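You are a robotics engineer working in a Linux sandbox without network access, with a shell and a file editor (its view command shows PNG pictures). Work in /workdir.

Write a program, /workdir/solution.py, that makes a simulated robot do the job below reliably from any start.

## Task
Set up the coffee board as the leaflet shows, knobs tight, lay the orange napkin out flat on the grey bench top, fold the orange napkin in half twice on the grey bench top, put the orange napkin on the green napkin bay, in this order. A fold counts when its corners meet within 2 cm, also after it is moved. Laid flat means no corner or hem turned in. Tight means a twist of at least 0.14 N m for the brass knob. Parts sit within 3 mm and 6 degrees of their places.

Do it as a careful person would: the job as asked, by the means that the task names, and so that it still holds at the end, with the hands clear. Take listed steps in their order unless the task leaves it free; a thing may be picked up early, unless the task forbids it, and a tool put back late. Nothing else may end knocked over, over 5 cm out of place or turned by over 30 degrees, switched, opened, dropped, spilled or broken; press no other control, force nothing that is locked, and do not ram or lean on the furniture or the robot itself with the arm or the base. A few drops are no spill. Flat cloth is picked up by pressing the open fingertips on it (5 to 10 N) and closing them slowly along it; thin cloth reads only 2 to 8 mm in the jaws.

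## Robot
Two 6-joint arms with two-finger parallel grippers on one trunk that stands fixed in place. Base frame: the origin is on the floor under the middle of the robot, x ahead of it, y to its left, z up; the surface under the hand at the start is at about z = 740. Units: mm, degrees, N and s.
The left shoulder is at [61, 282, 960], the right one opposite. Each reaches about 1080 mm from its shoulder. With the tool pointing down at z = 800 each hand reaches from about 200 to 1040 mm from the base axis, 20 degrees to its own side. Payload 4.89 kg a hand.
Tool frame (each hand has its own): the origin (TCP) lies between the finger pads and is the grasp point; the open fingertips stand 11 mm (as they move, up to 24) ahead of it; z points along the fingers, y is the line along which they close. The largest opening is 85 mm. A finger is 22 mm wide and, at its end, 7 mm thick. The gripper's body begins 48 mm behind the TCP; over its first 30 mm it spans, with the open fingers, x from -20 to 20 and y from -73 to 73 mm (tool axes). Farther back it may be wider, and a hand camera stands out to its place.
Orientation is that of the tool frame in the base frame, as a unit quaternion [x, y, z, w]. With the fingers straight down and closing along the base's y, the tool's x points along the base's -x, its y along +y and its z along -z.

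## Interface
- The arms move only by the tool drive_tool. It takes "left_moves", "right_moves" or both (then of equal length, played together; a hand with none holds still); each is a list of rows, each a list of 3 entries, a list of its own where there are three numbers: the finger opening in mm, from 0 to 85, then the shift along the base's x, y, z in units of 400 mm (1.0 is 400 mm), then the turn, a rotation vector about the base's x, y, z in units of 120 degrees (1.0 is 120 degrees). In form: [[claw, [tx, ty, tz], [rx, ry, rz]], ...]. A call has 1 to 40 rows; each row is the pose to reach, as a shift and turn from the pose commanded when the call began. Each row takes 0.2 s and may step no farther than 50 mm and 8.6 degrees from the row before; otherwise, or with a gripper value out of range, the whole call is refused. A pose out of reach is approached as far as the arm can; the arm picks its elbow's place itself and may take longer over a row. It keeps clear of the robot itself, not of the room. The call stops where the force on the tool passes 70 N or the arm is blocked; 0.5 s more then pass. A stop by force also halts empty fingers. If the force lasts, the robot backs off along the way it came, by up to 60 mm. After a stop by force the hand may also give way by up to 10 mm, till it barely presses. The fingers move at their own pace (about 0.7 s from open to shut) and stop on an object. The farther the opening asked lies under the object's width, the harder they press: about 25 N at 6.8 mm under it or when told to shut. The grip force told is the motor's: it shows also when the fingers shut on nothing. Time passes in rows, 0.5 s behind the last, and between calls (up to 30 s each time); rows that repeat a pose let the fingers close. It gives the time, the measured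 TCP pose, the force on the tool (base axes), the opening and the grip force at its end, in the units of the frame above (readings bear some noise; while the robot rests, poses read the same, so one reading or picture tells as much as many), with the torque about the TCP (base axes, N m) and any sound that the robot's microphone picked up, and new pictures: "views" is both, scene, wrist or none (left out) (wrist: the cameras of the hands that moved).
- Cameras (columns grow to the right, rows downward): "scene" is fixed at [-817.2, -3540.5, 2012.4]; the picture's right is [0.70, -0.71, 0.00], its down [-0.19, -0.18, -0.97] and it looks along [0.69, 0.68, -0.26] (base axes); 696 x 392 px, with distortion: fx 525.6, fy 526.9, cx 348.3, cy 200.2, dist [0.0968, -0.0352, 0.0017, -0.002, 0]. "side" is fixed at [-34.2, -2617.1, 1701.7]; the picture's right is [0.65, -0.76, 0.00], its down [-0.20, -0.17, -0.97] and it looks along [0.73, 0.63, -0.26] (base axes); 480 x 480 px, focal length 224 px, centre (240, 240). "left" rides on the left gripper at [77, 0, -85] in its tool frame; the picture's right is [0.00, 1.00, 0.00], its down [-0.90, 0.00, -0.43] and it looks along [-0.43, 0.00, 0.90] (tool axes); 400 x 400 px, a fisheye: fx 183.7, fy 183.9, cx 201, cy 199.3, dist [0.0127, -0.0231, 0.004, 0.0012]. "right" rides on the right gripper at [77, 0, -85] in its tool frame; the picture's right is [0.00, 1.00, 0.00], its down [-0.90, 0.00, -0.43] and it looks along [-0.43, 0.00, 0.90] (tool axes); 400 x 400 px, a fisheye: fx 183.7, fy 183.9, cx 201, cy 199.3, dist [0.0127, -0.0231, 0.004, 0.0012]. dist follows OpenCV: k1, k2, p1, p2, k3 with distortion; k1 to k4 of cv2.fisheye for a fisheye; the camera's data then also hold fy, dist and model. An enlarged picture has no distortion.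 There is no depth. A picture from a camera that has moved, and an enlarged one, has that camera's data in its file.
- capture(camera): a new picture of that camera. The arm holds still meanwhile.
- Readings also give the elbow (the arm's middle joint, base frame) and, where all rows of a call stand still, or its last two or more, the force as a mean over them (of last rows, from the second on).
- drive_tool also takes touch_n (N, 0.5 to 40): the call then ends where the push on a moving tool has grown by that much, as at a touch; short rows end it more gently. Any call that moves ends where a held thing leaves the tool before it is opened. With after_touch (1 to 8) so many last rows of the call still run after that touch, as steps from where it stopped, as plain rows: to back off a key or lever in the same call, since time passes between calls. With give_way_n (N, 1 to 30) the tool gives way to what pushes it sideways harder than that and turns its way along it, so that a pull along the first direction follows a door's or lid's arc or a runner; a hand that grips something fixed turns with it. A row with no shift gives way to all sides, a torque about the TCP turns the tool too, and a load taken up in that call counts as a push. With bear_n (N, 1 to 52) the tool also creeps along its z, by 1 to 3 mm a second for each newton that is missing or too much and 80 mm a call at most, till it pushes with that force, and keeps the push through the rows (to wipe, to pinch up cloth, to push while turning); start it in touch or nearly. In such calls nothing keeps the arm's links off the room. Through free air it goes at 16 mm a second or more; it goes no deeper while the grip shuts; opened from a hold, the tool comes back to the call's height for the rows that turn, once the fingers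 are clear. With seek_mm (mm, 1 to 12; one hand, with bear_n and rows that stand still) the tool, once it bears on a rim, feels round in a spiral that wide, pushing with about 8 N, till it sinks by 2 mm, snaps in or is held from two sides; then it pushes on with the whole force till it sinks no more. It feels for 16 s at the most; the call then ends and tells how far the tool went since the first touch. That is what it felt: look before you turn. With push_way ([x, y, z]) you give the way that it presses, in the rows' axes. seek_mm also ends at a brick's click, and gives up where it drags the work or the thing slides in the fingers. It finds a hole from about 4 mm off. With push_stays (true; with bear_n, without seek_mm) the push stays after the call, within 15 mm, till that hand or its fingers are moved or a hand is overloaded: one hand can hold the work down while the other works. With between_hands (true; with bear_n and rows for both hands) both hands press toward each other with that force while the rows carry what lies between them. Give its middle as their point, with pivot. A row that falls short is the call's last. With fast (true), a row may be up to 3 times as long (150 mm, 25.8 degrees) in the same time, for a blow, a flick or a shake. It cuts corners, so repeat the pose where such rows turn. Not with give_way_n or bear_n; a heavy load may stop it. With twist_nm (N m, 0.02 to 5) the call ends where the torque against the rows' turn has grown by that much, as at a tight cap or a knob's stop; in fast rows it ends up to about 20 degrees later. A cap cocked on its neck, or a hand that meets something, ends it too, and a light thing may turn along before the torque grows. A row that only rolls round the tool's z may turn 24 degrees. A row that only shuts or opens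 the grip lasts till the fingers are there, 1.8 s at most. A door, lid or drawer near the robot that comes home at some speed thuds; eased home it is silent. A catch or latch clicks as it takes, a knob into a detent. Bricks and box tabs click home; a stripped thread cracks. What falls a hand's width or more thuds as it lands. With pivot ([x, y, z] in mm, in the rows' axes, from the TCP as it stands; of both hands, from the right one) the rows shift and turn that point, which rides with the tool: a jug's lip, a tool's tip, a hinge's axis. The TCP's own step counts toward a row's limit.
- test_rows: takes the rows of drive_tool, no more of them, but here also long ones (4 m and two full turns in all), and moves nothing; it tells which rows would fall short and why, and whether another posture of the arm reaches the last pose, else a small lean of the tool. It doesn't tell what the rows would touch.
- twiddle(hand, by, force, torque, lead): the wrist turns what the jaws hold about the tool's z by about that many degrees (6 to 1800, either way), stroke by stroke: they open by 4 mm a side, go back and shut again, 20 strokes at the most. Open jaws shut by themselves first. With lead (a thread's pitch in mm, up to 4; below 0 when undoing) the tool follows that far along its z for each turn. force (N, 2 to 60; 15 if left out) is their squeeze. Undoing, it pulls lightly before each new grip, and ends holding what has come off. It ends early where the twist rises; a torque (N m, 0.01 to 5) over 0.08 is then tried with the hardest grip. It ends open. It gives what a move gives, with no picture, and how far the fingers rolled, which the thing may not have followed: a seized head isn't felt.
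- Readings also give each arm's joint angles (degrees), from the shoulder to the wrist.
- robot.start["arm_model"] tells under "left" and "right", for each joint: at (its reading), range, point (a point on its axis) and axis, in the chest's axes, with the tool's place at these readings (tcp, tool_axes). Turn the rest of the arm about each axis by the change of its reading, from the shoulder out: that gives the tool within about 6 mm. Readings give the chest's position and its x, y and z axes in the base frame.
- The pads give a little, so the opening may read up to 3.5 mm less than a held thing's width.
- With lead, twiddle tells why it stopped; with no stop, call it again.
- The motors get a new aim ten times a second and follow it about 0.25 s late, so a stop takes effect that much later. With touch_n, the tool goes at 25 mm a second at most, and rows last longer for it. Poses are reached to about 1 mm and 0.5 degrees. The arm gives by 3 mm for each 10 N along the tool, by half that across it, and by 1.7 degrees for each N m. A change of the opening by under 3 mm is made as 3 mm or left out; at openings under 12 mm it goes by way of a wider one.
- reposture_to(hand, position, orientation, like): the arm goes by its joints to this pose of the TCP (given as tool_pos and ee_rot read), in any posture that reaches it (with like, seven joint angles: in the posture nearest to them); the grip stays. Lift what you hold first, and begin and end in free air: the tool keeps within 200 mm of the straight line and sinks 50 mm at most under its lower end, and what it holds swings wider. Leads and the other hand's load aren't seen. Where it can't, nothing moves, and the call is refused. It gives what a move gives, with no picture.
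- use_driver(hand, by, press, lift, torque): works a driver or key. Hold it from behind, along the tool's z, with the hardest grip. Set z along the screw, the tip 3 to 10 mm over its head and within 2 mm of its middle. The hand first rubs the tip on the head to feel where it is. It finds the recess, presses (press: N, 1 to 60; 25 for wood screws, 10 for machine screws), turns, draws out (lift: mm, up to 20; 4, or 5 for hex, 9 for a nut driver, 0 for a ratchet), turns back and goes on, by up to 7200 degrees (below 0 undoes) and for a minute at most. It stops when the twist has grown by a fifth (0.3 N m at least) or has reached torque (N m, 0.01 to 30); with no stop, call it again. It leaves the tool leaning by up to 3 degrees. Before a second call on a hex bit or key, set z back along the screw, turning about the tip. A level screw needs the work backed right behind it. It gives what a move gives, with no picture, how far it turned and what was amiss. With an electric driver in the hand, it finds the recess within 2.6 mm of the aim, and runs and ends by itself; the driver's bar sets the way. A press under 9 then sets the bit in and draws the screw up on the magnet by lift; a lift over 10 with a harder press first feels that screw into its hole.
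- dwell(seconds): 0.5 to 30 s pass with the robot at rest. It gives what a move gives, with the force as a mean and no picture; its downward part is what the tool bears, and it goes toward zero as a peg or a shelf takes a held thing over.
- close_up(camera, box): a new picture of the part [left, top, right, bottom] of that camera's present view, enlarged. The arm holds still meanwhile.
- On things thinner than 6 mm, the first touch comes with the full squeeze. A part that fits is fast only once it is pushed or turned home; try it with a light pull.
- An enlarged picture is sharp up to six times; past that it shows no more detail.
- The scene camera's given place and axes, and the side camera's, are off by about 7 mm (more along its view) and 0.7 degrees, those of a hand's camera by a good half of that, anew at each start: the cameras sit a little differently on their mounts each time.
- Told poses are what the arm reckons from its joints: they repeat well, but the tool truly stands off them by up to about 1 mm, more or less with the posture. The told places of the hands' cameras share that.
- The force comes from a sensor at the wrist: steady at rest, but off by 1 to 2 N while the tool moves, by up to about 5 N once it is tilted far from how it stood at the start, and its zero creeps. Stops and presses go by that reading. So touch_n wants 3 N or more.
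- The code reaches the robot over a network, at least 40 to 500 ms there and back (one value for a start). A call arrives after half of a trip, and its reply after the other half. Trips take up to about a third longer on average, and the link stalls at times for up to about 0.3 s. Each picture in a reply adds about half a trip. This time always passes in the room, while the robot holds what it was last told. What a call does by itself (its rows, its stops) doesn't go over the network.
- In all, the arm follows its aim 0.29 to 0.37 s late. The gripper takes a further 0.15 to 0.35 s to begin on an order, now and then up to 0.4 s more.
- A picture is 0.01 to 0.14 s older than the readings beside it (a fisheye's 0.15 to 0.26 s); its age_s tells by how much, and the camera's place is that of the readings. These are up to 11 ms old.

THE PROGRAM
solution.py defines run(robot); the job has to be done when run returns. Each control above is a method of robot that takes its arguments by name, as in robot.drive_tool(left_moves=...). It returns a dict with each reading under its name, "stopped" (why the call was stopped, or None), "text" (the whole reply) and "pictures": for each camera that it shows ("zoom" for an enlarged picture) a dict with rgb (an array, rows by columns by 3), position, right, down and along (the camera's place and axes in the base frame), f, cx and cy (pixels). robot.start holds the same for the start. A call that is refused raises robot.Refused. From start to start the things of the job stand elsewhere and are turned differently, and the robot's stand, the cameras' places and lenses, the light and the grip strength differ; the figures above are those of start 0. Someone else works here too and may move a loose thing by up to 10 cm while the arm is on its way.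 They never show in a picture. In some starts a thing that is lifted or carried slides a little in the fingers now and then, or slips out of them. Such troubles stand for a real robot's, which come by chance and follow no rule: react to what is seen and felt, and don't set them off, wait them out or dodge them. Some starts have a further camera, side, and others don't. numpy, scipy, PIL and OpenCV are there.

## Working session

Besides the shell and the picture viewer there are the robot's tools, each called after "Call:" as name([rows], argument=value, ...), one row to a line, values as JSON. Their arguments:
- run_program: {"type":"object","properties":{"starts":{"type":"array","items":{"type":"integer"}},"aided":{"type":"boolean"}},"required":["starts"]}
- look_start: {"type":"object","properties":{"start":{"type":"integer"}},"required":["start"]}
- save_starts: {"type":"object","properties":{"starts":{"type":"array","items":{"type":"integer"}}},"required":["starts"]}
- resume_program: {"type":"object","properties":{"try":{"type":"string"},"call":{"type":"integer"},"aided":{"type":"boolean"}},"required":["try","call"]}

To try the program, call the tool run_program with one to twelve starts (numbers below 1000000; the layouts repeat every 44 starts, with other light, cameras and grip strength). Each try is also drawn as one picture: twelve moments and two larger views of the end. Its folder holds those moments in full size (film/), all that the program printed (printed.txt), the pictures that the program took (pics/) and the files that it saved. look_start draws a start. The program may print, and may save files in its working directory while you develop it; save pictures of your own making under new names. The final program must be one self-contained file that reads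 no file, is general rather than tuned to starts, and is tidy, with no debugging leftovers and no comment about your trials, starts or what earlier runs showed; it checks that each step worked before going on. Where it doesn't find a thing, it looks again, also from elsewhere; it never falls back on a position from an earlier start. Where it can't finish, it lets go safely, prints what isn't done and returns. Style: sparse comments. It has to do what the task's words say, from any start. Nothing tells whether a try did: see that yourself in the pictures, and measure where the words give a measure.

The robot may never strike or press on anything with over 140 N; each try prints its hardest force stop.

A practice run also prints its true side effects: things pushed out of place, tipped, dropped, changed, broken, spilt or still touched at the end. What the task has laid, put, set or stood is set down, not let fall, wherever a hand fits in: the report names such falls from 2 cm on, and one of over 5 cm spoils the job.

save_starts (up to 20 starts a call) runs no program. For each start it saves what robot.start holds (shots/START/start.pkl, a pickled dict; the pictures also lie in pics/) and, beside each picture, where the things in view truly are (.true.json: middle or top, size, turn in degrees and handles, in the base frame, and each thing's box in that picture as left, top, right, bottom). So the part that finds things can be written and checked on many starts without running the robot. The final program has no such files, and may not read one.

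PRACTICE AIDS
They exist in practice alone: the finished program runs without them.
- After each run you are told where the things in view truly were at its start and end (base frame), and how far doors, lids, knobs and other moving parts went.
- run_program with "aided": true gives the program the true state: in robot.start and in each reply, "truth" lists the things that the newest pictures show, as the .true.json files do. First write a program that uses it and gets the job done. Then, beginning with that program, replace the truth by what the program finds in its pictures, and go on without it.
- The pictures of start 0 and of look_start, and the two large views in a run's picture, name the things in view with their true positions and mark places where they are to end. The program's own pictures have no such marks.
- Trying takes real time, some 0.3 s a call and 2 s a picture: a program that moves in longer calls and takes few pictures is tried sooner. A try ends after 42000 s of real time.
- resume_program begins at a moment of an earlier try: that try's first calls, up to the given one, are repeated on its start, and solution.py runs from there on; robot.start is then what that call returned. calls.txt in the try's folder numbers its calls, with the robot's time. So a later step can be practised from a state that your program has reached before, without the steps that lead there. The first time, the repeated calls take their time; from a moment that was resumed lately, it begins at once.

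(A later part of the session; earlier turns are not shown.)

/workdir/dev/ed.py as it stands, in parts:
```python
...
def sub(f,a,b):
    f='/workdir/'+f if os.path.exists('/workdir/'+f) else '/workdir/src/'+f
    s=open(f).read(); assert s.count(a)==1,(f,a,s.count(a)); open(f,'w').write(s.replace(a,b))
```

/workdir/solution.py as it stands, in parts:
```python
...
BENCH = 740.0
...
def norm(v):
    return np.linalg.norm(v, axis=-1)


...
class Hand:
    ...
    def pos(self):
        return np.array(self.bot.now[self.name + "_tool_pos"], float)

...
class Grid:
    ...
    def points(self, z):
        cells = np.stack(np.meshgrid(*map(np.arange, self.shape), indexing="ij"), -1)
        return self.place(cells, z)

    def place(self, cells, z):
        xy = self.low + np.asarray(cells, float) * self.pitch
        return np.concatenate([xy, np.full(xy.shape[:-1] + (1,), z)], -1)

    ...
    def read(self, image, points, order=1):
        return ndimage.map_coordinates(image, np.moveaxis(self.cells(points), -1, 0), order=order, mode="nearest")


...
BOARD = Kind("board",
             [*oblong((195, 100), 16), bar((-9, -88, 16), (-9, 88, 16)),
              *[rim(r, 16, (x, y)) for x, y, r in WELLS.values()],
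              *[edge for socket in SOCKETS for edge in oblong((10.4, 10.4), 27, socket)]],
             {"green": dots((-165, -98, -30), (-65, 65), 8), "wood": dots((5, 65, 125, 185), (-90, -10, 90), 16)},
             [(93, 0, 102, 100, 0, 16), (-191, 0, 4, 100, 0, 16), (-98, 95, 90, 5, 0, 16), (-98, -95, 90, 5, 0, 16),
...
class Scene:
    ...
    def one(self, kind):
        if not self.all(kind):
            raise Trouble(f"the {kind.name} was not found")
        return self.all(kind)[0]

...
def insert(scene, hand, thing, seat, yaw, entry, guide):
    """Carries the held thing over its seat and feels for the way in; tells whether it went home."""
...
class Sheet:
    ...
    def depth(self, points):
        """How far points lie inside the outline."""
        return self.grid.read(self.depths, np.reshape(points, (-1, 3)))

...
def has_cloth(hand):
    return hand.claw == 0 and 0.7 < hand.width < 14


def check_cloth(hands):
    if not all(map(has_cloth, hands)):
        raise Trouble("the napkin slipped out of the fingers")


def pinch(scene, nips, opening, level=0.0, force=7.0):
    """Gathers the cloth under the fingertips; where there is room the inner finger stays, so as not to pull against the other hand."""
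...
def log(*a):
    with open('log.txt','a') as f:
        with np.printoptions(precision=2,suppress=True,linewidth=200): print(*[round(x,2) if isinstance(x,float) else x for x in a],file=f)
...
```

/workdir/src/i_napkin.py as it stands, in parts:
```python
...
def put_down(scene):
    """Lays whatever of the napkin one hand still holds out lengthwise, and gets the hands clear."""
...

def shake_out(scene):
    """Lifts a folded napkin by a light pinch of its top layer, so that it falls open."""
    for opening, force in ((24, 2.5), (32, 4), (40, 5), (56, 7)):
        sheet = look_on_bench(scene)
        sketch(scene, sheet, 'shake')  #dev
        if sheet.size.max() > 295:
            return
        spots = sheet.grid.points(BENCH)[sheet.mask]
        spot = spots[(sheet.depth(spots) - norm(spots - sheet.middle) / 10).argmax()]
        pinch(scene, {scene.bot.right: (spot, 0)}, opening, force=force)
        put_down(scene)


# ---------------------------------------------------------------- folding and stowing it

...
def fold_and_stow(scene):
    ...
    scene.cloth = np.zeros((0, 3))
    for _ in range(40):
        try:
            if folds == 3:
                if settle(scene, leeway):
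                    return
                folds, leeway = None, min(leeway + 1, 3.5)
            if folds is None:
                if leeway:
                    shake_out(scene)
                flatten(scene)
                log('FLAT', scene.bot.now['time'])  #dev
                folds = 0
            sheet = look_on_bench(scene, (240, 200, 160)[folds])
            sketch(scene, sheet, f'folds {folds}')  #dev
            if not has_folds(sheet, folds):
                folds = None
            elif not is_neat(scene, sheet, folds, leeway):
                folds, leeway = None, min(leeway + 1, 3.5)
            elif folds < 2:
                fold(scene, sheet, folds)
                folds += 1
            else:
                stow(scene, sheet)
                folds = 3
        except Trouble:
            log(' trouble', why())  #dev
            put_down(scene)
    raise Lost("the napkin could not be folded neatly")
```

View /workdir/dev/m.png

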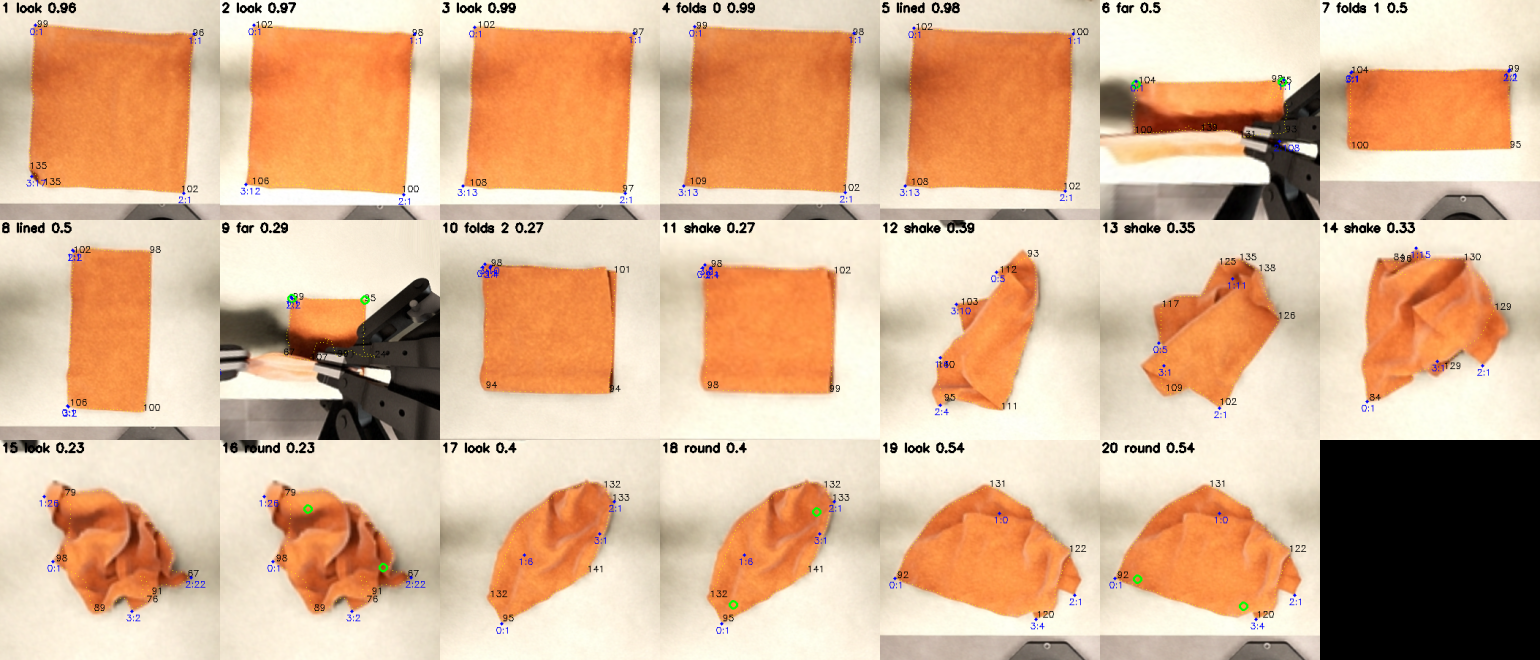

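```bash
cd /workdir; python3 - <<'E'
import sys; sys.path.insert(0,'dev')
from ed import sub
s=open('src/i_napkin.py').read()
a=s.index('def shake_out'); b=s.index('# ---------------------------------------------------------------- folding and stowing')
s=s[:a]+'''def shake_out(scene, sheet, toward, level=0.0):
    """Lifts the folded napkin by a light pinch of its top layer on that side, so that it falls open."""
    hand, spots = scene.bot.left, sheet.grid.points(BENCH)[sheet.mask]
    spot = spots[(np.minimum(sheet.depth(spots), 36) - norm(spots - toward) / 4).argmax()]
    for opening, force in ((24, 2.5), (36, 4.5), (56, 7)):
        if not has_cloth(hand):
            pinch(scene, {hand: (spot, 0)}, opening, level, force)
    check_cloth([hand])
    put_down(scene)


'''+s[b:]
open('src/i_napkin.py','w').write(s)
sub('src/i_napkin.py','''        spots = sheet.grid.points(BENCH)[sheet.mask]
        spot = spots[(np.minimum(sheet.depth(spots), 32) - norm(spots - bay - [0, 30, 0]) / 4).argmax()]
        pinch(scene, {hand: (spot, 0)}, 56, 16)
        check_cloth([hand])
        put_down(scene)
''','''        shake_out(scene, sheet, bay + [-20, 30, 0], 14)
''')
sub('src/i_napkin.py','''                if leeway:
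                    shake_out(scene)
''','')
sub('src/i_napkin.py','''            elif not is_neat(scene, sheet, folds, leeway):
                folds, leeway = None, min(leeway + 1, 3.5)
''','''            elif not is_neat(scene, sheet, folds, leeway):
                folds, leeway = None, min(leeway + 1, 3.5)
                shake_out(scene, sheet, sheet.middle + [100, 150, 0])
''')
E
cat > dev/redo.py <<'E'
_neat,_meet=is_neat,corners_meet; _FORCED=[]
def _WHEN(scene): return int(scene.one(BOARD).place.pos[1]/3)%3+1
def is_neat(scene,sheet,folds,leeway):
    ok=_neat(scene,sheet,folds,leeway)
    if not leeway and folds==_WHEN(scene): log('FORCED',ok); return False
    return ok
def corners_meet(scene,sheet,bearing,limit):
    ok=_meet(scene,sheet,bearing,limit)
    if limit==16.5 and _WHEN(scene)==3: log('FORCED',ok); return False
    return ok
_NAPCAP=2000
E
dev/mk.sh dev/naph.py dev/redo.py dev/full.py; python3 -m pyflakes solution.py 2>&1 | grep -v redefin | head
```

```text
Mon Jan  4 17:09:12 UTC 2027
python3.13: No module named pyflakes
```

Call:
run_program(starts=[139,141,145,146,123,115,136,142,125,147,148,149], aided=true)

```text
start 139: the program ran to its end; ended at 1578 s after 584 calls; force stops 0; side effects: none; picture: runs/085_start139/film.png
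truly, at the start (base frame, mm): coffee board middle [715.0, 449.0, 753.0], turned -91.0 degrees; stand bridge middle [758.0, 123.0, 745.0], turned 104.0 degrees; coffee dripper middle [477.0, 368.0, 771.0], turned 162.0 degrees; stand post middle [814.0, -12.0, 811.0], turned -88.0 degrees; stand post middle [816.0, -68.0, 811.0], turned -88.0 degrees; mesh filter middle [525.0, 483.0, 762.0], turned -9.0 degrees; enamel mug middle [530.0, 600.0, 770.0], turned -117.0 degrees; sugar pot middle [651.0, 734.0, 760.0], turned -152.0 degrees; milk pot middle [561.0, 196.0, 767.0], turned 151.0 degrees; small water glass middle [551.0, 268.0, 771.0], turned 158.0 degrees; sugar pot lid middle [500.0, 731.0, 752.0], turned 154.0 degrees; brass knob middle [820.0, -280.0, 748.0], turned -71.0 degrees; brass knob middle [757.0, -45.0, 748.0], turned -76.0 degrees; orange napkin middle [590.0, 62.0, 754.0], its own corners [[681.0, 166.0, 743.0], [679.0, 96.0, 741.0], [477.0, 5.0, 750.0], [578.0, 81.0, 783.0]], 31% lying open; grey bench top top [780.0, 250.0, 740.0], turned -90.0 degrees; green napkin bay top [718.0, 547.0, 748.0], turned -91.0 degrees
truly, at the end (base frame, mm): coffee board middle [715.0, 449.0, 753.0], turned -91.0 degrees; stand bridge middle [762.0, 356.0, 863.0], turned -91.0 degrees; coffee dripper middle [762.0, 356.0, 887.0], turned 131.0 degrees; stand post middle [762.0, 413.0, 813.0], turned -3.0 degrees; stand post middle [760.0, 298.0, 813.0], turned -94.0 degrees; mesh filter middle [761.0, 356.0, 898.0], turned 34.0 degrees; enamel mug middle [750.0, 357.0, 778.0], turned -92.0 degrees; sugar pot middle [656.0, 419.0, 768.0], turned 161.0 degrees; milk pot middle [654.0, 355.0, 775.0], turned -104.0 degrees; small water glass middle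 [654.0, 292.0, 779.0], turned -144.0 degrees; sugar pot lid middle [657.0, 419.0, 793.0], turned 77.0 degrees; brass knob middle [760.0, 298.0, 876.0], turned -39.0 degrees; brass knob middle [762.0, 413.0, 876.0], turned -74.0 degrees; orange napkin middle [707.0, 555.0, 752.0], its own corners [[650.0, 615.0, 751.0], [645.0, 616.0, 758.0], [649.0, 615.0, 763.0], [644.0, 613.0, 749.0]], 25% lying open; grey bench top top [780.0, 250.0, 740.0], turned -90.0 degrees; green napkin bay top [718.0, 547.0, 748.0], turned -91.0 degrees

start 141: the program ran to its end; ended at 3012 s after 1137 calls; force stops 0; side effects: cof napkin is still touched; picture: runs/085_start141/film.png
truly, at the start (base frame, mm): coffee board middle [761.0, 381.0, 753.0], turned -93.0 degrees; stand bridge middle [817.0, 42.0, 745.0], turned -50.0 degrees; coffee dripper middle [569.0, 243.0, 771.0], turned -86.0 degrees; stand post middle [793.0, -101.0, 811.0], turned -99.0 degrees; stand post middle [785.0, -156.0, 811.0], turned -99.0 degrees; mesh filter middle [561.0, 399.0, 762.0], turned 110.0 degrees; enamel mug middle [649.0, 650.0, 770.0], turned -83.0 degrees; sugar pot middle [523.0, 502.0, 760.0], turned 10.0 degrees; milk pot middle [583.0, 87.0, 767.0], turned -117.0 degrees; small water glass middle [699.0, 121.0, 771.0], turned 93.0 degrees; sugar pot lid middle [602.0, 528.0, 752.0], turned 165.0 degrees; brass knob middle [950.0, -21.0, 748.0], turned -76.0 degrees; brass knob middle [878.0, -173.0, 748.0], turned 176.0 degrees; orange napkin middle [600.0, -72.0, 756.0], its own corners [[712.0, 2.0, 748.0], [683.0, -68.0, 741.0], [486.0, -125.0, 741.0], [489.0, -23.0, 742.0]], 31% lying open; grey bench top top [830.0, 150.0, 740.0], turned -90.0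 degrees; green napkin bay top [766.0, 479.0, 748.0], turned -93.0 degrees
truly, at the end (base frame, mm): coffee board middle [761.0, 379.0, 753.0], turned -93.0 degrees; stand bridge middle [805.0, 284.0, 863.0], turned 88.0 degrees; coffee dripper middle [805.0, 284.0, 887.0], turned -88.0 degrees; stand post middle [807.0, 342.0, 813.0], turned -95.0 degrees; stand post middle [802.0, 227.0, 813.0], turned -95.0 degrees; mesh filter middle [804.0, 284.0, 898.0], turned 77.0 degrees; enamel mug middle [793.0, 286.0, 778.0], turned -92.0 degrees; sugar pot middle [702.0, 350.0, 768.0], turned -56.0 degrees; milk pot middle [698.0, 286.0, 775.0], turned -30.0 degrees; small water glass middle [695.0, 224.0, 779.0], turned -137.0 degrees; sugar pot lid middle [702.0, 350.0, 793.0], turned 91.0 degrees; brass knob middle [807.0, 342.0, 876.0], turned -167.0 degrees; brass knob middle [802.0, 227.0, 876.0], turned 170.0 degrees; orange napkin middle [613.0, 47.0, 744.0], its own corners [[501.0, -106.0, 743.0], [739.0, -19.0, 741.0], [705.0, 133.0, 746.0], [515.0, 133.0, 740.0]], 79% lying open; grey bench top top [830.0, 150.0, 740.0], turned -90.0 degrees; green napkin bay top [766.0, 477.0, 748.0], turned -93.0 degrees

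start 145: the program ran to its end; ended at 1871 s after 756 calls; force stops 0; side effects: none; picture: runs/085_start145/film.png
truly, at the start (base frame, mm): coffee board middle [723.0, 221.0, 753.0], turned -91.0 degrees; stand bridge middle [682.0, -344.0, 745.0], turned 160.0 degrees; coffee dripper middle [522.0, 182.0, 771.0], turned 121.0 degrees; stand post middle [743.0, -102.0, 811.0], turned -77.0 degrees; stand post middle [756.0, -157.0, 811.0], turned -77.0 degrees; mesh filter middle [493.0, 298.0, 762.0], turned 100.0 degrees; enamel mug middle [647.0, 526.0, 770.0], turned -3.0 degrees; sugar pot middle [501.0, 568.0, 760.0], turned 156.0 degrees; milk pot middle [488.0, -26.0, 767.0], turned -93.0 degrees; small water glass middle [474.0, 84.0, 771.0], turned -152.0 degrees; sugar pot lid middle [553.0, 435.0, 752.0], turned 155.0 degrees; brass knob middle [938.0, -157.0, 748.0], turned -53.0 degrees; brass knob middle [884.0, -297.0, 748.0], turned -86.0 degrees; orange napkin middle [600.0, -206.0, 755.0], its own corners [[675.0, -85.0, 741.0], [683.0, -169.0, 742.0], [504.0, -299.0, 744.0], [578.0, -211.0, 748.0]], 30% lying open; grey bench top top [780.0, 50.0, 740.0], turned -90.0 degrees; green napkin bay top [725.0, 319.0, 748.0], turned -91.0 degrees
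truly, at the end (base frame, mm): coffee board middle [724.0, 220.0, 753.0], turned -91.0 degrees; stand bridge middle [771.0, 127.0, 863.0], turned 90.0 degrees; coffee dripper middle [771.0, 127.0, 887.0], turned 60.0 degrees; stand post middle [771.0, 184.0, 813.0], turned -2.0 degrees; stand post middle [769.0, 69.0, 813.0], turned -93.0 degrees; mesh filter middle [769.0, 126.0, 898.0], turned 145.0 degrees; enamel mug middle [760.0, 127.0, 778.0], turned -92.0 degrees; sugar pot middle [665.0, 188.0, 768.0], turned 109.0 degrees; milk pot middle [664.0, 124.0, 775.0], turned -55.0 degrees; small water glass middle [663.0, 63.0, 779.0], turned -99.0 degrees; sugar pot lid middle [664.0, 188.0, 793.0], turned 79.0 degrees; brass knob middle [771.0, 184.0, 876.0], turned -95.0 degrees; brass knob middle [769.0, 69.0, 876.0], turned -75.0 degrees; orange napkin middle [725.0, 316.0, 751.0], its own corners [[665.0, 382.0, 750.0], [662.0, 383.0, 749.0], [669.0, 381.0, 755.0], [664.0, 380.0, 750.0]], 26% lying open; grey bench top top [780.0, 50.0, 740.0], turned -90.0 degrees; green napkin bay top [725.0, 318.0, 748.0], turned -91.0 degrees

start 146: the program ran to its end; ended at 1722 s after 640 calls; force stops 0; side effects: none; picture: runs/085_start146/film.png
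truly, at the start (base frame, mm): coffee board middle [711.0, 326.0, 753.0], turned -88.0 degrees; stand bridge middle [773.0, -14.0, 745.0], turned -78.0 degrees; coffee dripper middle [510.0, 279.0, 771.0], turned -92.0 degrees; stand post middle [871.0, -95.0, 811.0], turned -71.0 degrees; stand post middle [890.0, -148.0, 811.0], turned -71.0 degrees; mesh filter middle [525.0, 381.0, 762.0], turned -90.0 degrees; enamel mug middle [459.0, 515.0, 770.0], turned -49.0 degrees; sugar pot middle [548.0, 466.0, 760.0], turned -83.0 degrees; milk pot middle [464.0, 108.0, 767.0], turned -75.0 degrees; small water glass middle [535.0, 92.0, 771.0], turned -33.0 degrees; sugar pot lid middle [694.0, 578.0, 752.0], turned -44.0 degrees; brass knob middle [732.0, -182.0, 748.0], turned -176.0 degrees; brass knob middle [918.0, -213.0, 748.0], turned -46.0 degrees; orange napkin middle [599.0, -18.0, 761.0], its own corners [[682.0, 62.0, 747.0], [681.0, 25.0, 741.0], [481.0, -59.0, 744.0], [604.0, -19.0, 785.0]], 25% lying open; grey bench top top [780.0, 150.0, 740.0], turned -90.0 degrees; green napkin bay top [708.0, 424.0, 748.0], turned -88.0 degrees
truly, at the end (base frame, mm): coffee board middle [711.0, 326.0, 753.0], turned -88.0 degrees; stand bridge middle [762.0, 235.0, 863.0], turned -88.0 degrees; coffee dripper middle [763.0, 235.0, 887.0], turned -150.0 degrees; stand post middle [760.0, 292.0, 813.0], turned 0.0 degrees; stand post middle [764.0, 177.0, 813.0], turned -91.0 degrees; mesh filter middle [762.0, 235.0, 898.0], turned -134.0 degrees; enamel mug middle [751.0, 235.0, 778.0], turned -89.0 degrees; sugar pot middle [654.0, 292.0, 768.0], turned -127.0 degrees; milk pot middle [656.0, 228.0, 775.0], turned -14.0 degrees; small water glass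 middle [658.0, 166.0, 779.0], turned 58.0 degrees; sugar pot lid middle [654.0, 292.0, 793.0], turned -44.0 degrees; brass knob middle [760.0, 292.0, 876.0], turned -171.0 degrees; brass knob middle [764.0, 177.0, 876.0], turned 2.0 degrees; orange napkin middle [710.0, 422.0, 751.0], its own corners [[648.0, 488.0, 752.0], [650.0, 488.0, 752.0], [646.0, 487.0, 749.0], [654.0, 486.0, 755.0]], 25% lying open; grey bench top top [780.0, 150.0, 740.0], turned -90.0 degrees; green napkin bay top [708.0, 424.0, 748.0], turned -88.0 degrees

start 123: the program ran to its end; ended at 2172 s after 788 calls; force stops 0; side effects: none; picture: runs/085_start123/film.png
truly, at the start (base frame, mm): coffee board middle [722.0, 315.0, 753.0], turned -91.0 degrees; stand bridge middle [787.0, 24.0, 745.0], turned -92.0 degrees; coffee dripper middle [511.0, 215.0, 771.0], turned -75.0 degrees; stand post middle [672.0, -160.0, 811.0], turned -91.0 degrees; stand post middle [671.0, -216.0, 811.0], turned -91.0 degrees; mesh filter middle [551.0, 330.0, 762.0], turned -65.0 degrees; enamel mug middle [558.0, 442.0, 770.0], turned -88.0 degrees; sugar pot middle [459.0, 434.0, 760.0], turned -87.0 degrees; milk pot middle [469.0, 95.0, 767.0], turned 89.0 degrees; small water glass middle [565.0, 35.0, 771.0], turned -169.0 degrees; sugar pot lid middle [648.0, 627.0, 752.0], turned 39.0 degrees; brass knob middle [756.0, -176.0, 748.0], turned 166.0 degrees; brass knob middle [750.0, -271.0, 748.0], turned 48.0 degrees; orange napkin middle [556.0, -93.0, 754.0], its own corners [[666.0, -11.0, 741.0], [650.0, -83.0, 741.0], [461.0, -105.0, 755.0], [532.0, -99.0, 768.0]], 30% lying open; grey bench top top [780.0, 100.0, 740.0], turned -90.0 degrees; green napkin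 bay top [724.0, 413.0, 748.0], turned -91.0 degrees
truly, at the end (base frame, mm): coffee board middle [722.0, 315.0, 753.0], turned -91.0 degrees; stand bridge middle [769.0, 222.0, 863.0], turned -90.0 degrees; coffee dripper middle [769.0, 221.0, 887.0], turned -106.0 degrees; stand post middle [770.0, 279.0, 813.0], turned 177.0 degrees; stand post middle [768.0, 164.0, 813.0], turned -94.0 degrees; mesh filter middle [769.0, 221.0, 898.0], turned -21.0 degrees; enamel mug middle [758.0, 222.0, 778.0], turned -90.0 degrees; sugar pot middle [664.0, 284.0, 768.0], turned -133.0 degrees; milk pot middle [662.0, 220.0, 775.0], turned 133.0 degrees; small water glass middle [661.0, 157.0, 779.0], turned -46.0 degrees; sugar pot lid middle [664.0, 284.0, 793.0], turned -37.0 degrees; brass knob middle [768.0, 164.0, 876.0], turned 136.0 degrees; brass knob middle [770.0, 279.0, 876.0], turned 63.0 degrees; orange napkin middle [724.0, 409.0, 751.0], its own corners [[663.0, 474.0, 749.0], [665.0, 478.0, 749.0], [661.0, 472.0, 749.0], [662.0, 471.0, 750.0]], 25% lying open; grey bench top top [780.0, 100.0, 740.0], turned -90.0 degrees; green napkin bay top [724.0, 413.0, 748.0], turned -91.0 degrees

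start 115: the program ran to its end; ended at 2201 s after 829 calls; force stops 0; side effects: none; picture: runs/085_start115/film.png
truly, at the start (base frame, mm): coffee board middle [700.0, 322.0, 753.0], turned -92.0 degrees; stand bridge middle [735.0, 36.0, 745.0], turned -91.0 degrees; coffee dripper middle [530.0, 275.0, 771.0], turned 85.0 degrees; stand post middle [794.0, -129.0, 811.0], turned -107.0 degrees; stand post middle [778.0, -182.0, 811.0], turned -107.0 degrees; mesh filter middle [538.0, 372.0, 762.0], turned -94.0 degrees; enamel mug middle [522.0, 479.0, 770.0], turned -172.0 degrees; sugar pot middle [583.0, 611.0, 760.0], turned -131.0 degrees; milk pot middle [487.0, 122.0, 767.0], turned -98.0 degrees; small water glass middle [555.0, 145.0, 771.0], turned -90.0 degrees; sugar pot lid middle [437.0, 485.0, 752.0], turned 47.0 degrees; brass knob middle [717.0, -78.0, 748.0], turned 11.0 degrees; brass knob middle [614.0, -142.0, 748.0], turned 95.0 degrees; orange napkin middle [572.0, -43.0, 754.0], its own corners [[661.0, 52.0, 741.0], [661.0, -3.0, 746.0], [495.0, -97.0, 741.0], [487.0, -12.0, 741.0]], 35% lying open; grey bench top top [780.0, 150.0, 740.0], turned -90.0 degrees; green napkin bay top [704.0, 420.0, 748.0], turned -92.0 degrees
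truly, at the end (base frame, mm): coffee board middle [700.0, 323.0, 753.0], turned -92.0 degrees; stand bridge middle [745.0, 228.0, 863.0], turned -92.0 degrees; coffee dripper middle [745.0, 228.0, 887.0], turned 8.0 degrees; stand post middle [747.0, 286.0, 813.0], turned 177.0 degrees; stand post middle [743.0, 171.0, 813.0], turned -94.0 degrees; mesh filter middle [745.0, 229.0, 898.0], turned -21.0 degrees; enamel mug middle [734.0, 229.0, 778.0], turned -92.0 degrees; sugar pot middle [641.0, 293.0, 768.0], turned -163.0 degrees; milk pot middle [639.0, 228.0, 775.0], turned -69.0 degrees; small water glass middle [636.0, 166.0, 779.0], turned -31.0 degrees; sugar pot lid middle [641.0, 293.0, 793.0], turned -30.0 degrees; brass knob middle [747.0, 286.0, 876.0], turned -97.0 degrees; brass knob middle [743.0, 171.0, 876.0], turned 112.0 degrees; orange napkin middle [702.0, 419.0, 752.0], its own corners [[639.0, 482.0, 752.0], [645.0, 487.0, 755.0], [645.0, 486.0, 756.0], [636.0, 483.0, 749.0]], 26% lying open; grey bench top top [780.0, 150.0, 740.0], turned -90.0 degrees; green napkin bay top [703.0, 421.0, 748.0], turned -92.0 degrees

start 136: the program ran to its end; ended at 2948 s after 1178 calls; force stops 0; side effects: none; picture: runs/085_start136/film.png
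truly, at the start (base frame, mm): coffee board middle [783.0, 249.0, 753.0], turned -91.0 degrees; stand bridge middle [996.0, -164.0, 745.0], turned -122.0 degrees; coffee dripper middle [587.0, 173.0, 771.0], turned -68.0 degrees; stand post middle [851.0, -133.0, 811.0], turned -101.0 degrees; stand post middle [840.0, -188.0, 811.0], turned -101.0 degrees; mesh filter middle [602.0, 284.0, 762.0], turned -82.0 degrees; enamel mug middle [586.0, 404.0, 770.0], turned -83.0 degrees; sugar pot middle [675.0, 515.0, 760.0], turned -28.0 degrees; milk pot middle [632.0, 5.0, 767.0], turned 163.0 degrees; small water glass middle [773.0, -1.0, 771.0], turned -2.0 degrees; sugar pot lid middle [594.0, 523.0, 752.0], turned 93.0 degrees; brass knob middle [895.0, -343.0, 748.0], turned -97.0 degrees; brass knob middle [787.0, -297.0, 748.0], turned -77.0 degrees; orange napkin middle [665.0, -187.0, 756.0], its own corners [[741.0, -88.0, 741.0], [744.0, -143.0, 743.0], [600.0, -270.0, 741.0], [623.0, -195.0, 741.0]], 32% lying open; grey bench top top [880.0, 50.0, 740.0], turned -90.0 degrees; green napkin bay top [784.0, 347.0, 748.0], turned -91.0 degrees
truly, at the end (base frame, mm): coffee board middle [784.0, 250.0, 753.0], turned -90.0 degrees; stand bridge middle [831.0, 157.0, 863.0], turned -90.0 degrees; coffee dripper middle [831.0, 157.0, 887.0], turned -113.0 degrees; stand post middle [831.0, 215.0, 813.0], turned -92.0 degrees; stand post middle [830.0, 100.0, 813.0], turned -92.0 degrees; mesh filter middle [830.0, 157.0, 898.0], turned -36.0 degrees; enamel mug middle [821.0, 158.0, 778.0], turned -91.0 degrees; sugar pot middle [725.0, 219.0, 768.0], turned -44.0 degrees; milk pot middle [725.0, 155.0, 775.0], turned -141.0 degrees; small water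 glass middle [724.0, 92.0, 779.0], turned 27.0 degrees; sugar pot lid middle [725.0, 219.0, 793.0], turned 18.0 degrees; brass knob middle [830.0, 100.0, 876.0], turned -117.0 degrees; brass knob middle [831.0, 215.0, 876.0], turned 121.0 degrees; orange napkin middle [785.0, 344.0, 752.0], its own corners [[727.0, 407.0, 761.0], [726.0, 410.0, 759.0], [728.0, 411.0, 755.0], [722.0, 410.0, 749.0]], 26% lying open; grey bench top top [880.0, 50.0, 740.0], turned -90.0 degrees; green napkin bay top [784.0, 348.0, 748.0], turned -90.0 degrees

start 142: the program ran to its end; ended at 2006 s after 795 calls; force stops 0; side effects: none; picture: runs/085_start142/film.png
truly, at the start (base frame, mm): coffee board middle [754.0, 394.0, 753.0], turned -92.0 degrees; stand bridge middle [782.0, 101.0, 745.0], turned -86.0 degrees; coffee dripper middle [586.0, 330.0, 771.0], turned -5.0 degrees; stand post middle [926.0, -51.0, 811.0], turned -63.0 degrees; stand post middle [951.0, -101.0, 811.0], turned -63.0 degrees; mesh filter middle [535.0, 428.0, 762.0], turned -7.0 degrees; enamel mug middle [574.0, 525.0, 770.0], turned -90.0 degrees; sugar pot middle [613.0, 639.0, 760.0], turned -99.0 degrees; milk pot middle [625.0, 136.0, 767.0], turned 81.0 degrees; small water glass middle [597.0, 238.0, 771.0], turned -3.0 degrees; sugar pot lid middle [509.0, 624.0, 752.0], turned -162.0 degrees; brass knob middle [727.0, -193.0, 748.0], turned 119.0 degrees; brass knob middle [729.0, -290.0, 748.0], turned -62.0 degrees; orange napkin middle [602.0, -31.0, 753.0], its own corners [[674.0, 78.0, 741.0], [687.0, 9.0, 741.0], [512.0, -97.0, 741.0], [474.0, -17.0, 741.0]], 37% lying open; grey bench top top [830.0, 200.0, 740.0], turned -90.0 degrees; green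 napkin bay top [757.0, 492.0, 748.0], turned -92.0 degrees
truly, at the end (base frame, mm): coffee board middle [754.0, 395.0, 753.0], turned -92.0 degrees; stand bridge middle [800.0, 301.0, 863.0], turned -91.0 degrees; coffee dripper middle [799.0, 301.0, 887.0], turned 53.0 degrees; stand post middle [801.0, 358.0, 813.0], turned -4.0 degrees; stand post middle [798.0, 243.0, 813.0], turned -94.0 degrees; mesh filter middle [799.0, 301.0, 898.0], turned -84.0 degrees; enamel mug middle [788.0, 302.0, 778.0], turned -91.0 degrees; sugar pot middle [694.0, 365.0, 768.0], turned -131.0 degrees; milk pot middle [693.0, 300.0, 775.0], turned -175.0 degrees; small water glass middle [691.0, 238.0, 779.0], turned 55.0 degrees; sugar pot lid middle [694.0, 365.0, 793.0], turned 125.0 degrees; brass knob middle [798.0, 243.0, 876.0], turned 161.0 degrees; brass knob middle [801.0, 359.0, 876.0], turned -76.0 degrees; orange napkin middle [760.0, 485.0, 752.0], its own corners [[697.0, 542.0, 751.0], [701.0, 556.0, 750.0], [695.0, 550.0, 749.0], [699.0, 545.0, 752.0]], 26% lying open; grey bench top top [830.0, 200.0, 740.0], turned -90.0 degrees; green napkin bay top [757.0, 493.0, 748.0], turned -92.0 degrees

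start 125: the program ran to its end; ended at 1962 s after 835 calls; force stops 0; side effects: none; picture: runs/085_start125/film.png
truly, at the start (base frame, mm): coffee board middle [750.0, 401.0, 753.0], turned -87.0 degrees; stand bridge middle [844.0, 113.0, 745.0], turned -94.0 degrees; coffee dripper middle [560.0, 374.0, 771.0], turned -83.0 degrees; stand post middle [840.0, -2.0, 811.0], turned -104.0 degrees; stand post middle [827.0, -56.0, 811.0], turned -104.0 degrees; mesh filter middle [556.0, 490.0, 762.0], turned -102.0 degrees; enamel mug middle [540.0, 609.0, 770.0], turned -97.0 degrees; sugar pot middle [586.0, 777.0, 760.0], turned 126.0 degrees; milk pot middle [586.0, 253.0, 767.0], turned 35.0 degrees; small water glass middle [531.0, 154.0, 771.0], turned -169.0 degrees; sugar pot lid middle [514.0, 693.0, 752.0], turned -26.0 degrees; brass knob middle [1020.0, -31.0, 748.0], turned 45.0 degrees; brass knob middle [631.0, -95.0, 748.0], turned -108.0 degrees; orange napkin middle [592.0, 21.0, 755.0], its own corners [[701.0, 96.0, 741.0], [691.0, 30.0, 741.0], [493.0, -3.0, 741.0], [573.0, 29.0, 759.0]], 29% lying open; grey bench top top [830.0, 250.0, 740.0], turned -90.0 degrees; green napkin bay top [746.0, 498.0, 748.0], turned -87.0 degrees
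truly, at the end (base frame, mm): coffee board middle [750.0, 401.0, 753.0], turned -87.0 degrees; stand bridge middle [803.0, 311.0, 863.0], turned 93.0 degrees; coffee dripper middle [803.0, 311.0, 887.0], turned -20.0 degrees; stand post middle [800.0, 369.0, 813.0], turned -179.0 degrees; stand post middle [806.0, 253.0, 813.0], turned -89.0 degrees; mesh filter middle [803.0, 310.0, 898.0], turned -176.0 degrees; enamel mug middle [792.0, 310.0, 778.0], turned -83.0 degrees; sugar pot middle [695.0, 367.0, 768.0], turned 65.0 degrees; milk pot middle [697.0, 302.0, 775.0], turned 68.0 degrees; small water glass middle [700.0, 240.0, 779.0], turned 17.0 degrees; sugar pot lid middle [694.0, 367.0, 793.0], turned -99.0 degrees; brass knob middle [800.0, 369.0, 876.0], turned 29.0 degrees; brass knob middle [806.0, 253.0, 876.0], turned 19.0 degrees; orange napkin middle [747.0, 495.0, 751.0], its own corners [[695.0, 566.0, 751.0], [688.0, 562.0, 749.0], [684.0, 556.0, 749.0], [689.0, 563.0, 750.0]], 26% lying open; grey bench top top [830.0, 250.0, 740.0], turned -90.0 degrees; green napkin bay top [746.0, 499.0, 748.0], turned -87.0 degrees

start 147: the program ran to its end; ended at 1315 s after 589 calls; force stops 0; side effects: none; picture: runs/085_start147/film.png
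truly, at the start (base frame, mm): coffee board middle [766.0, 414.0, 753.0], turned -90.0 degrees; stand bridge middle [789.0, 120.0, 745.0], turned -77.0 degrees; coffee dripper middle [567.0, 402.0, 771.0], turned -37.0 degrees; stand post middle [869.0, -22.0, 811.0], turned -101.0 degrees; stand post middle [858.0, -77.0, 811.0], turned -101.0 degrees; mesh filter middle [703.0, 813.0, 762.0], turned -7.0 degrees; enamel mug middle [553.0, 517.0, 770.0], turned 115.0 degrees; sugar pot middle [594.0, 643.0, 760.0], turned -115.0 degrees; milk pot middle [563.0, 211.0, 767.0], turned -90.0 degrees; small water glass middle [528.0, 145.0, 771.0], turned 153.0 degrees; sugar pot lid middle [610.0, 806.0, 752.0], turned -33.0 degrees; brass knob middle [791.0, -84.0, 748.0], turned -161.0 degrees; brass knob middle [969.0, -79.0, 748.0], turned 8.0 degrees; orange napkin middle [617.0, 22.0, 755.0], its own corners [[697.0, 133.0, 741.0], [711.0, 58.0, 745.0], [524.0, -32.0, 741.0], [579.0, 49.0, 766.0]], 28% lying open; grey bench top top [830.0, 250.0, 740.0], turned -90.0 degrees; green napkin bay top [765.0, 512.0, 748.0], turned -90.0 degrees
truly, at the end (base frame, mm): coffee board middle [766.0, 414.0, 753.0], turned -90.0 degrees; stand bridge middle [814.0, 322.0, 863.0], turned -90.0 degrees; coffee dripper middle [814.0, 322.0, 887.0], turned -36.0 degrees; stand post middle [814.0, 379.0, 813.0], turned -2.0 degrees; stand post middle [815.0, 264.0, 813.0], turned -92.0 degrees; mesh filter middle [814.0, 322.0, 898.0], turned -37.0 degrees; enamel mug middle [803.0, 321.0, 778.0], turned -89.0 degrees; sugar pot middle [708.0, 382.0, 768.0], turned -157.0 degrees; milk pot middle [708.0, 317.0, 775.0], turned -96.0 degrees; small water glass middle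 [581.0, 260.0, 771.0], turned -75.0 degrees; sugar pot lid middle [610.0, 806.0, 752.0], turned -33.0 degrees; brass knob middle [814.0, 379.0, 876.0], turned 129.0 degrees; brass knob middle [815.0, 264.0, 876.0], turned -28.0 degrees; orange napkin middle [617.0, 22.0, 755.0], its own corners [[697.0, 133.0, 741.0], [711.0, 58.0, 745.0], [524.0, -32.0, 741.0], [579.0, 49.0, 766.0]], 28% lying open; grey bench top top [830.0, 250.0, 740.0], turned -90.0 degrees; green napkin bay top [765.0, 512.0, 748.0], turned -90.0 degrees
Not done: setting up the coffee board, laying the napkin flat, folding it twice and putting it on its bay (the glass could not be put in its place).

start 148: the program ran to its end; ended at 2326 s after 858 calls; force stops 0; side effects: none; picture: runs/085_start148/film.png
truly, at the start (base frame, mm): coffee board middle [718.0, 345.0, 753.0], turned -91.0 degrees; stand bridge middle [771.0, 47.0, 745.0], turned -80.0 degrees; coffee dripper middle [551.0, 266.0, 771.0], turned -167.0 degrees; stand post middle [792.0, -110.0, 811.0], turned -103.0 degrees; stand post middle [779.0, -164.0, 811.0], turned -103.0 degrees; mesh filter middle [520.0, 375.0, 762.0], turned -90.0 degrees; enamel mug middle [491.0, 459.0, 770.0], turned 87.0 degrees; sugar pot middle [537.0, 563.0, 760.0], turned -169.0 degrees; milk pot middle [478.0, 161.0, 767.0], turned -76.0 degrees; small water glass middle [566.0, 159.0, 771.0], turned 138.0 degrees; sugar pot lid middle [525.0, 634.0, 752.0], turned 2.0 degrees; brass knob middle [599.0, -212.0, 748.0], turned 13.0 degrees; brass knob middle [756.0, -386.0, 748.0], turned -131.0 degrees; orange napkin middle [553.0, -49.0, 755.0], its own corners [[596.0, 81.0, 741.0], [623.0, 33.0,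 741.0], [481.0, -154.0, 748.0], [534.0, -31.0, 760.0]], 30% lying open; grey bench top top [780.0, 150.0, 740.0], turned -90.0 degrees; green napkin bay top [720.0, 443.0, 748.0], turned -91.0 degrees
truly, at the end (base frame, mm): coffee board middle [718.0, 345.0, 753.0], turned -91.0 degrees; stand bridge middle [764.0, 251.0, 863.0], turned 89.0 degrees; coffee dripper middle [765.0, 251.0, 887.0], turned -123.0 degrees; stand post middle [765.0, 309.0, 813.0], turned 177.0 degrees; stand post middle [763.0, 194.0, 813.0], turned -94.0 degrees; mesh filter middle [764.0, 251.0, 898.0], turned -10.0 degrees; enamel mug middle [753.0, 252.0, 778.0], turned -90.0 degrees; sugar pot middle [661.0, 314.0, 768.0], turned -140.0 degrees; milk pot middle [658.0, 250.0, 775.0], turned -32.0 degrees; small water glass middle [656.0, 188.0, 779.0], turned 152.0 degrees; sugar pot lid middle [660.0, 314.0, 793.0], turned -74.0 degrees; brass knob middle [763.0, 194.0, 876.0], turned 49.0 degrees; brass knob middle [765.0, 309.0, 876.0], turned 160.0 degrees; orange napkin middle [724.0, 440.0, 751.0], its own corners [[666.0, 508.0, 756.0], [663.0, 507.0, 752.0], [660.0, 506.0, 752.0], [669.0, 508.0, 763.0]], 26% lying open; grey bench top top [780.0, 150.0, 740.0], turned -90.0 degrees; green napkin bay top [721.0, 443.0, 748.0], turned -91.0 degrees

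start 149: the program ran to its end; ended at 2088 s after 758 calls; force stops 0; side effects: none; picture: runs/085_start149/film.png
truly, at the start (base frame, mm): coffee board middle [698.0, 369.0, 753.0], turned -87.0 degrees; stand bridge middle [764.0, 25.0, 745.0], turned -109.0 degrees; coffee dripper middle [492.0, 318.0, 771.0], turned -140.0 degrees; stand post middle [637.0, -83.0, 811.0], turned -80.0 degrees; stand post middle [648.0, -138.0, 811.0], turned -80.0 degrees; mesh filter middle [507.0, 435.0, 762.0], turned -76.0 degrees; enamel mug middle [501.0, 547.0, 770.0], turned -77.0 degrees; sugar pot middle [555.0, 675.0, 760.0], turned 82.0 degrees; milk pot middle [489.0, 212.0, 767.0], turned -125.0 degrees; small water glass middle [511.0, 125.0, 771.0], turned 4.0 degrees; sugar pot lid middle [479.0, 637.0, 752.0], turned -26.0 degrees; brass knob middle [729.0, -133.0, 748.0], turned -125.0 degrees; brass knob middle [904.0, 23.0, 748.0], turned -21.0 degrees; orange napkin middle [564.0, -4.0, 758.0], its own corners [[666.0, 82.0, 750.0], [651.0, 15.0, 743.0], [462.0, -53.0, 742.0], [553.0, 35.0, 752.0]], 27% lying open; grey bench top top [780.0, 200.0, 740.0], turned -90.0 degrees; green napkin bay top [693.0, 467.0, 748.0], turned -87.0 degrees
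truly, at the end (base frame, mm): coffee board middle [698.0, 369.0, 753.0], turned -87.0 degrees; stand bridge middle [751.0, 279.0, 863.0], turned 93.0 degrees; coffee dripper middle [751.0, 280.0, 887.0], turned 178.0 degrees; stand post middle [748.0, 337.0, 813.0], turned 1.0 degrees; stand post middle [754.0, 221.0, 813.0], turned -89.0 degrees; mesh filter middle [750.0, 279.0, 898.0], turned -41.0 degrees; enamel mug middle [740.0, 279.0, 778.0], turned -87.0 degrees; sugar pot middle [642.0, 334.0, 768.0], turned 25.0 degrees; milk pot middle [645.0, 270.0, 775.0], turned -31.0 degrees; small water glass middle [648.0, 209.0, 779.0], turned 112.0 degrees; sugar pot lid middle [642.0, 334.0, 793.0], turned -99.0 degrees; brass knob middle [748.0, 337.0, 876.0], turned -177.0 degrees; brass knob middle [754.0, 221.0, 876.0], turned -21.0 degrees; orange napkin middle [695.0, 468.0, 751.0], its own corners [[631.0, 532.0, 749.0], [635.0, 528.0, 757.0], [634.0, 532.0, 757.0], [634.0, 535.0, 755.0]], 26% lying open; grey bench top top [780.0, 200.0, 740.0], turned -90.0 degrees; green napkin bay top [693.0, 467.0, 748.0], turned -87.0 degrees
```

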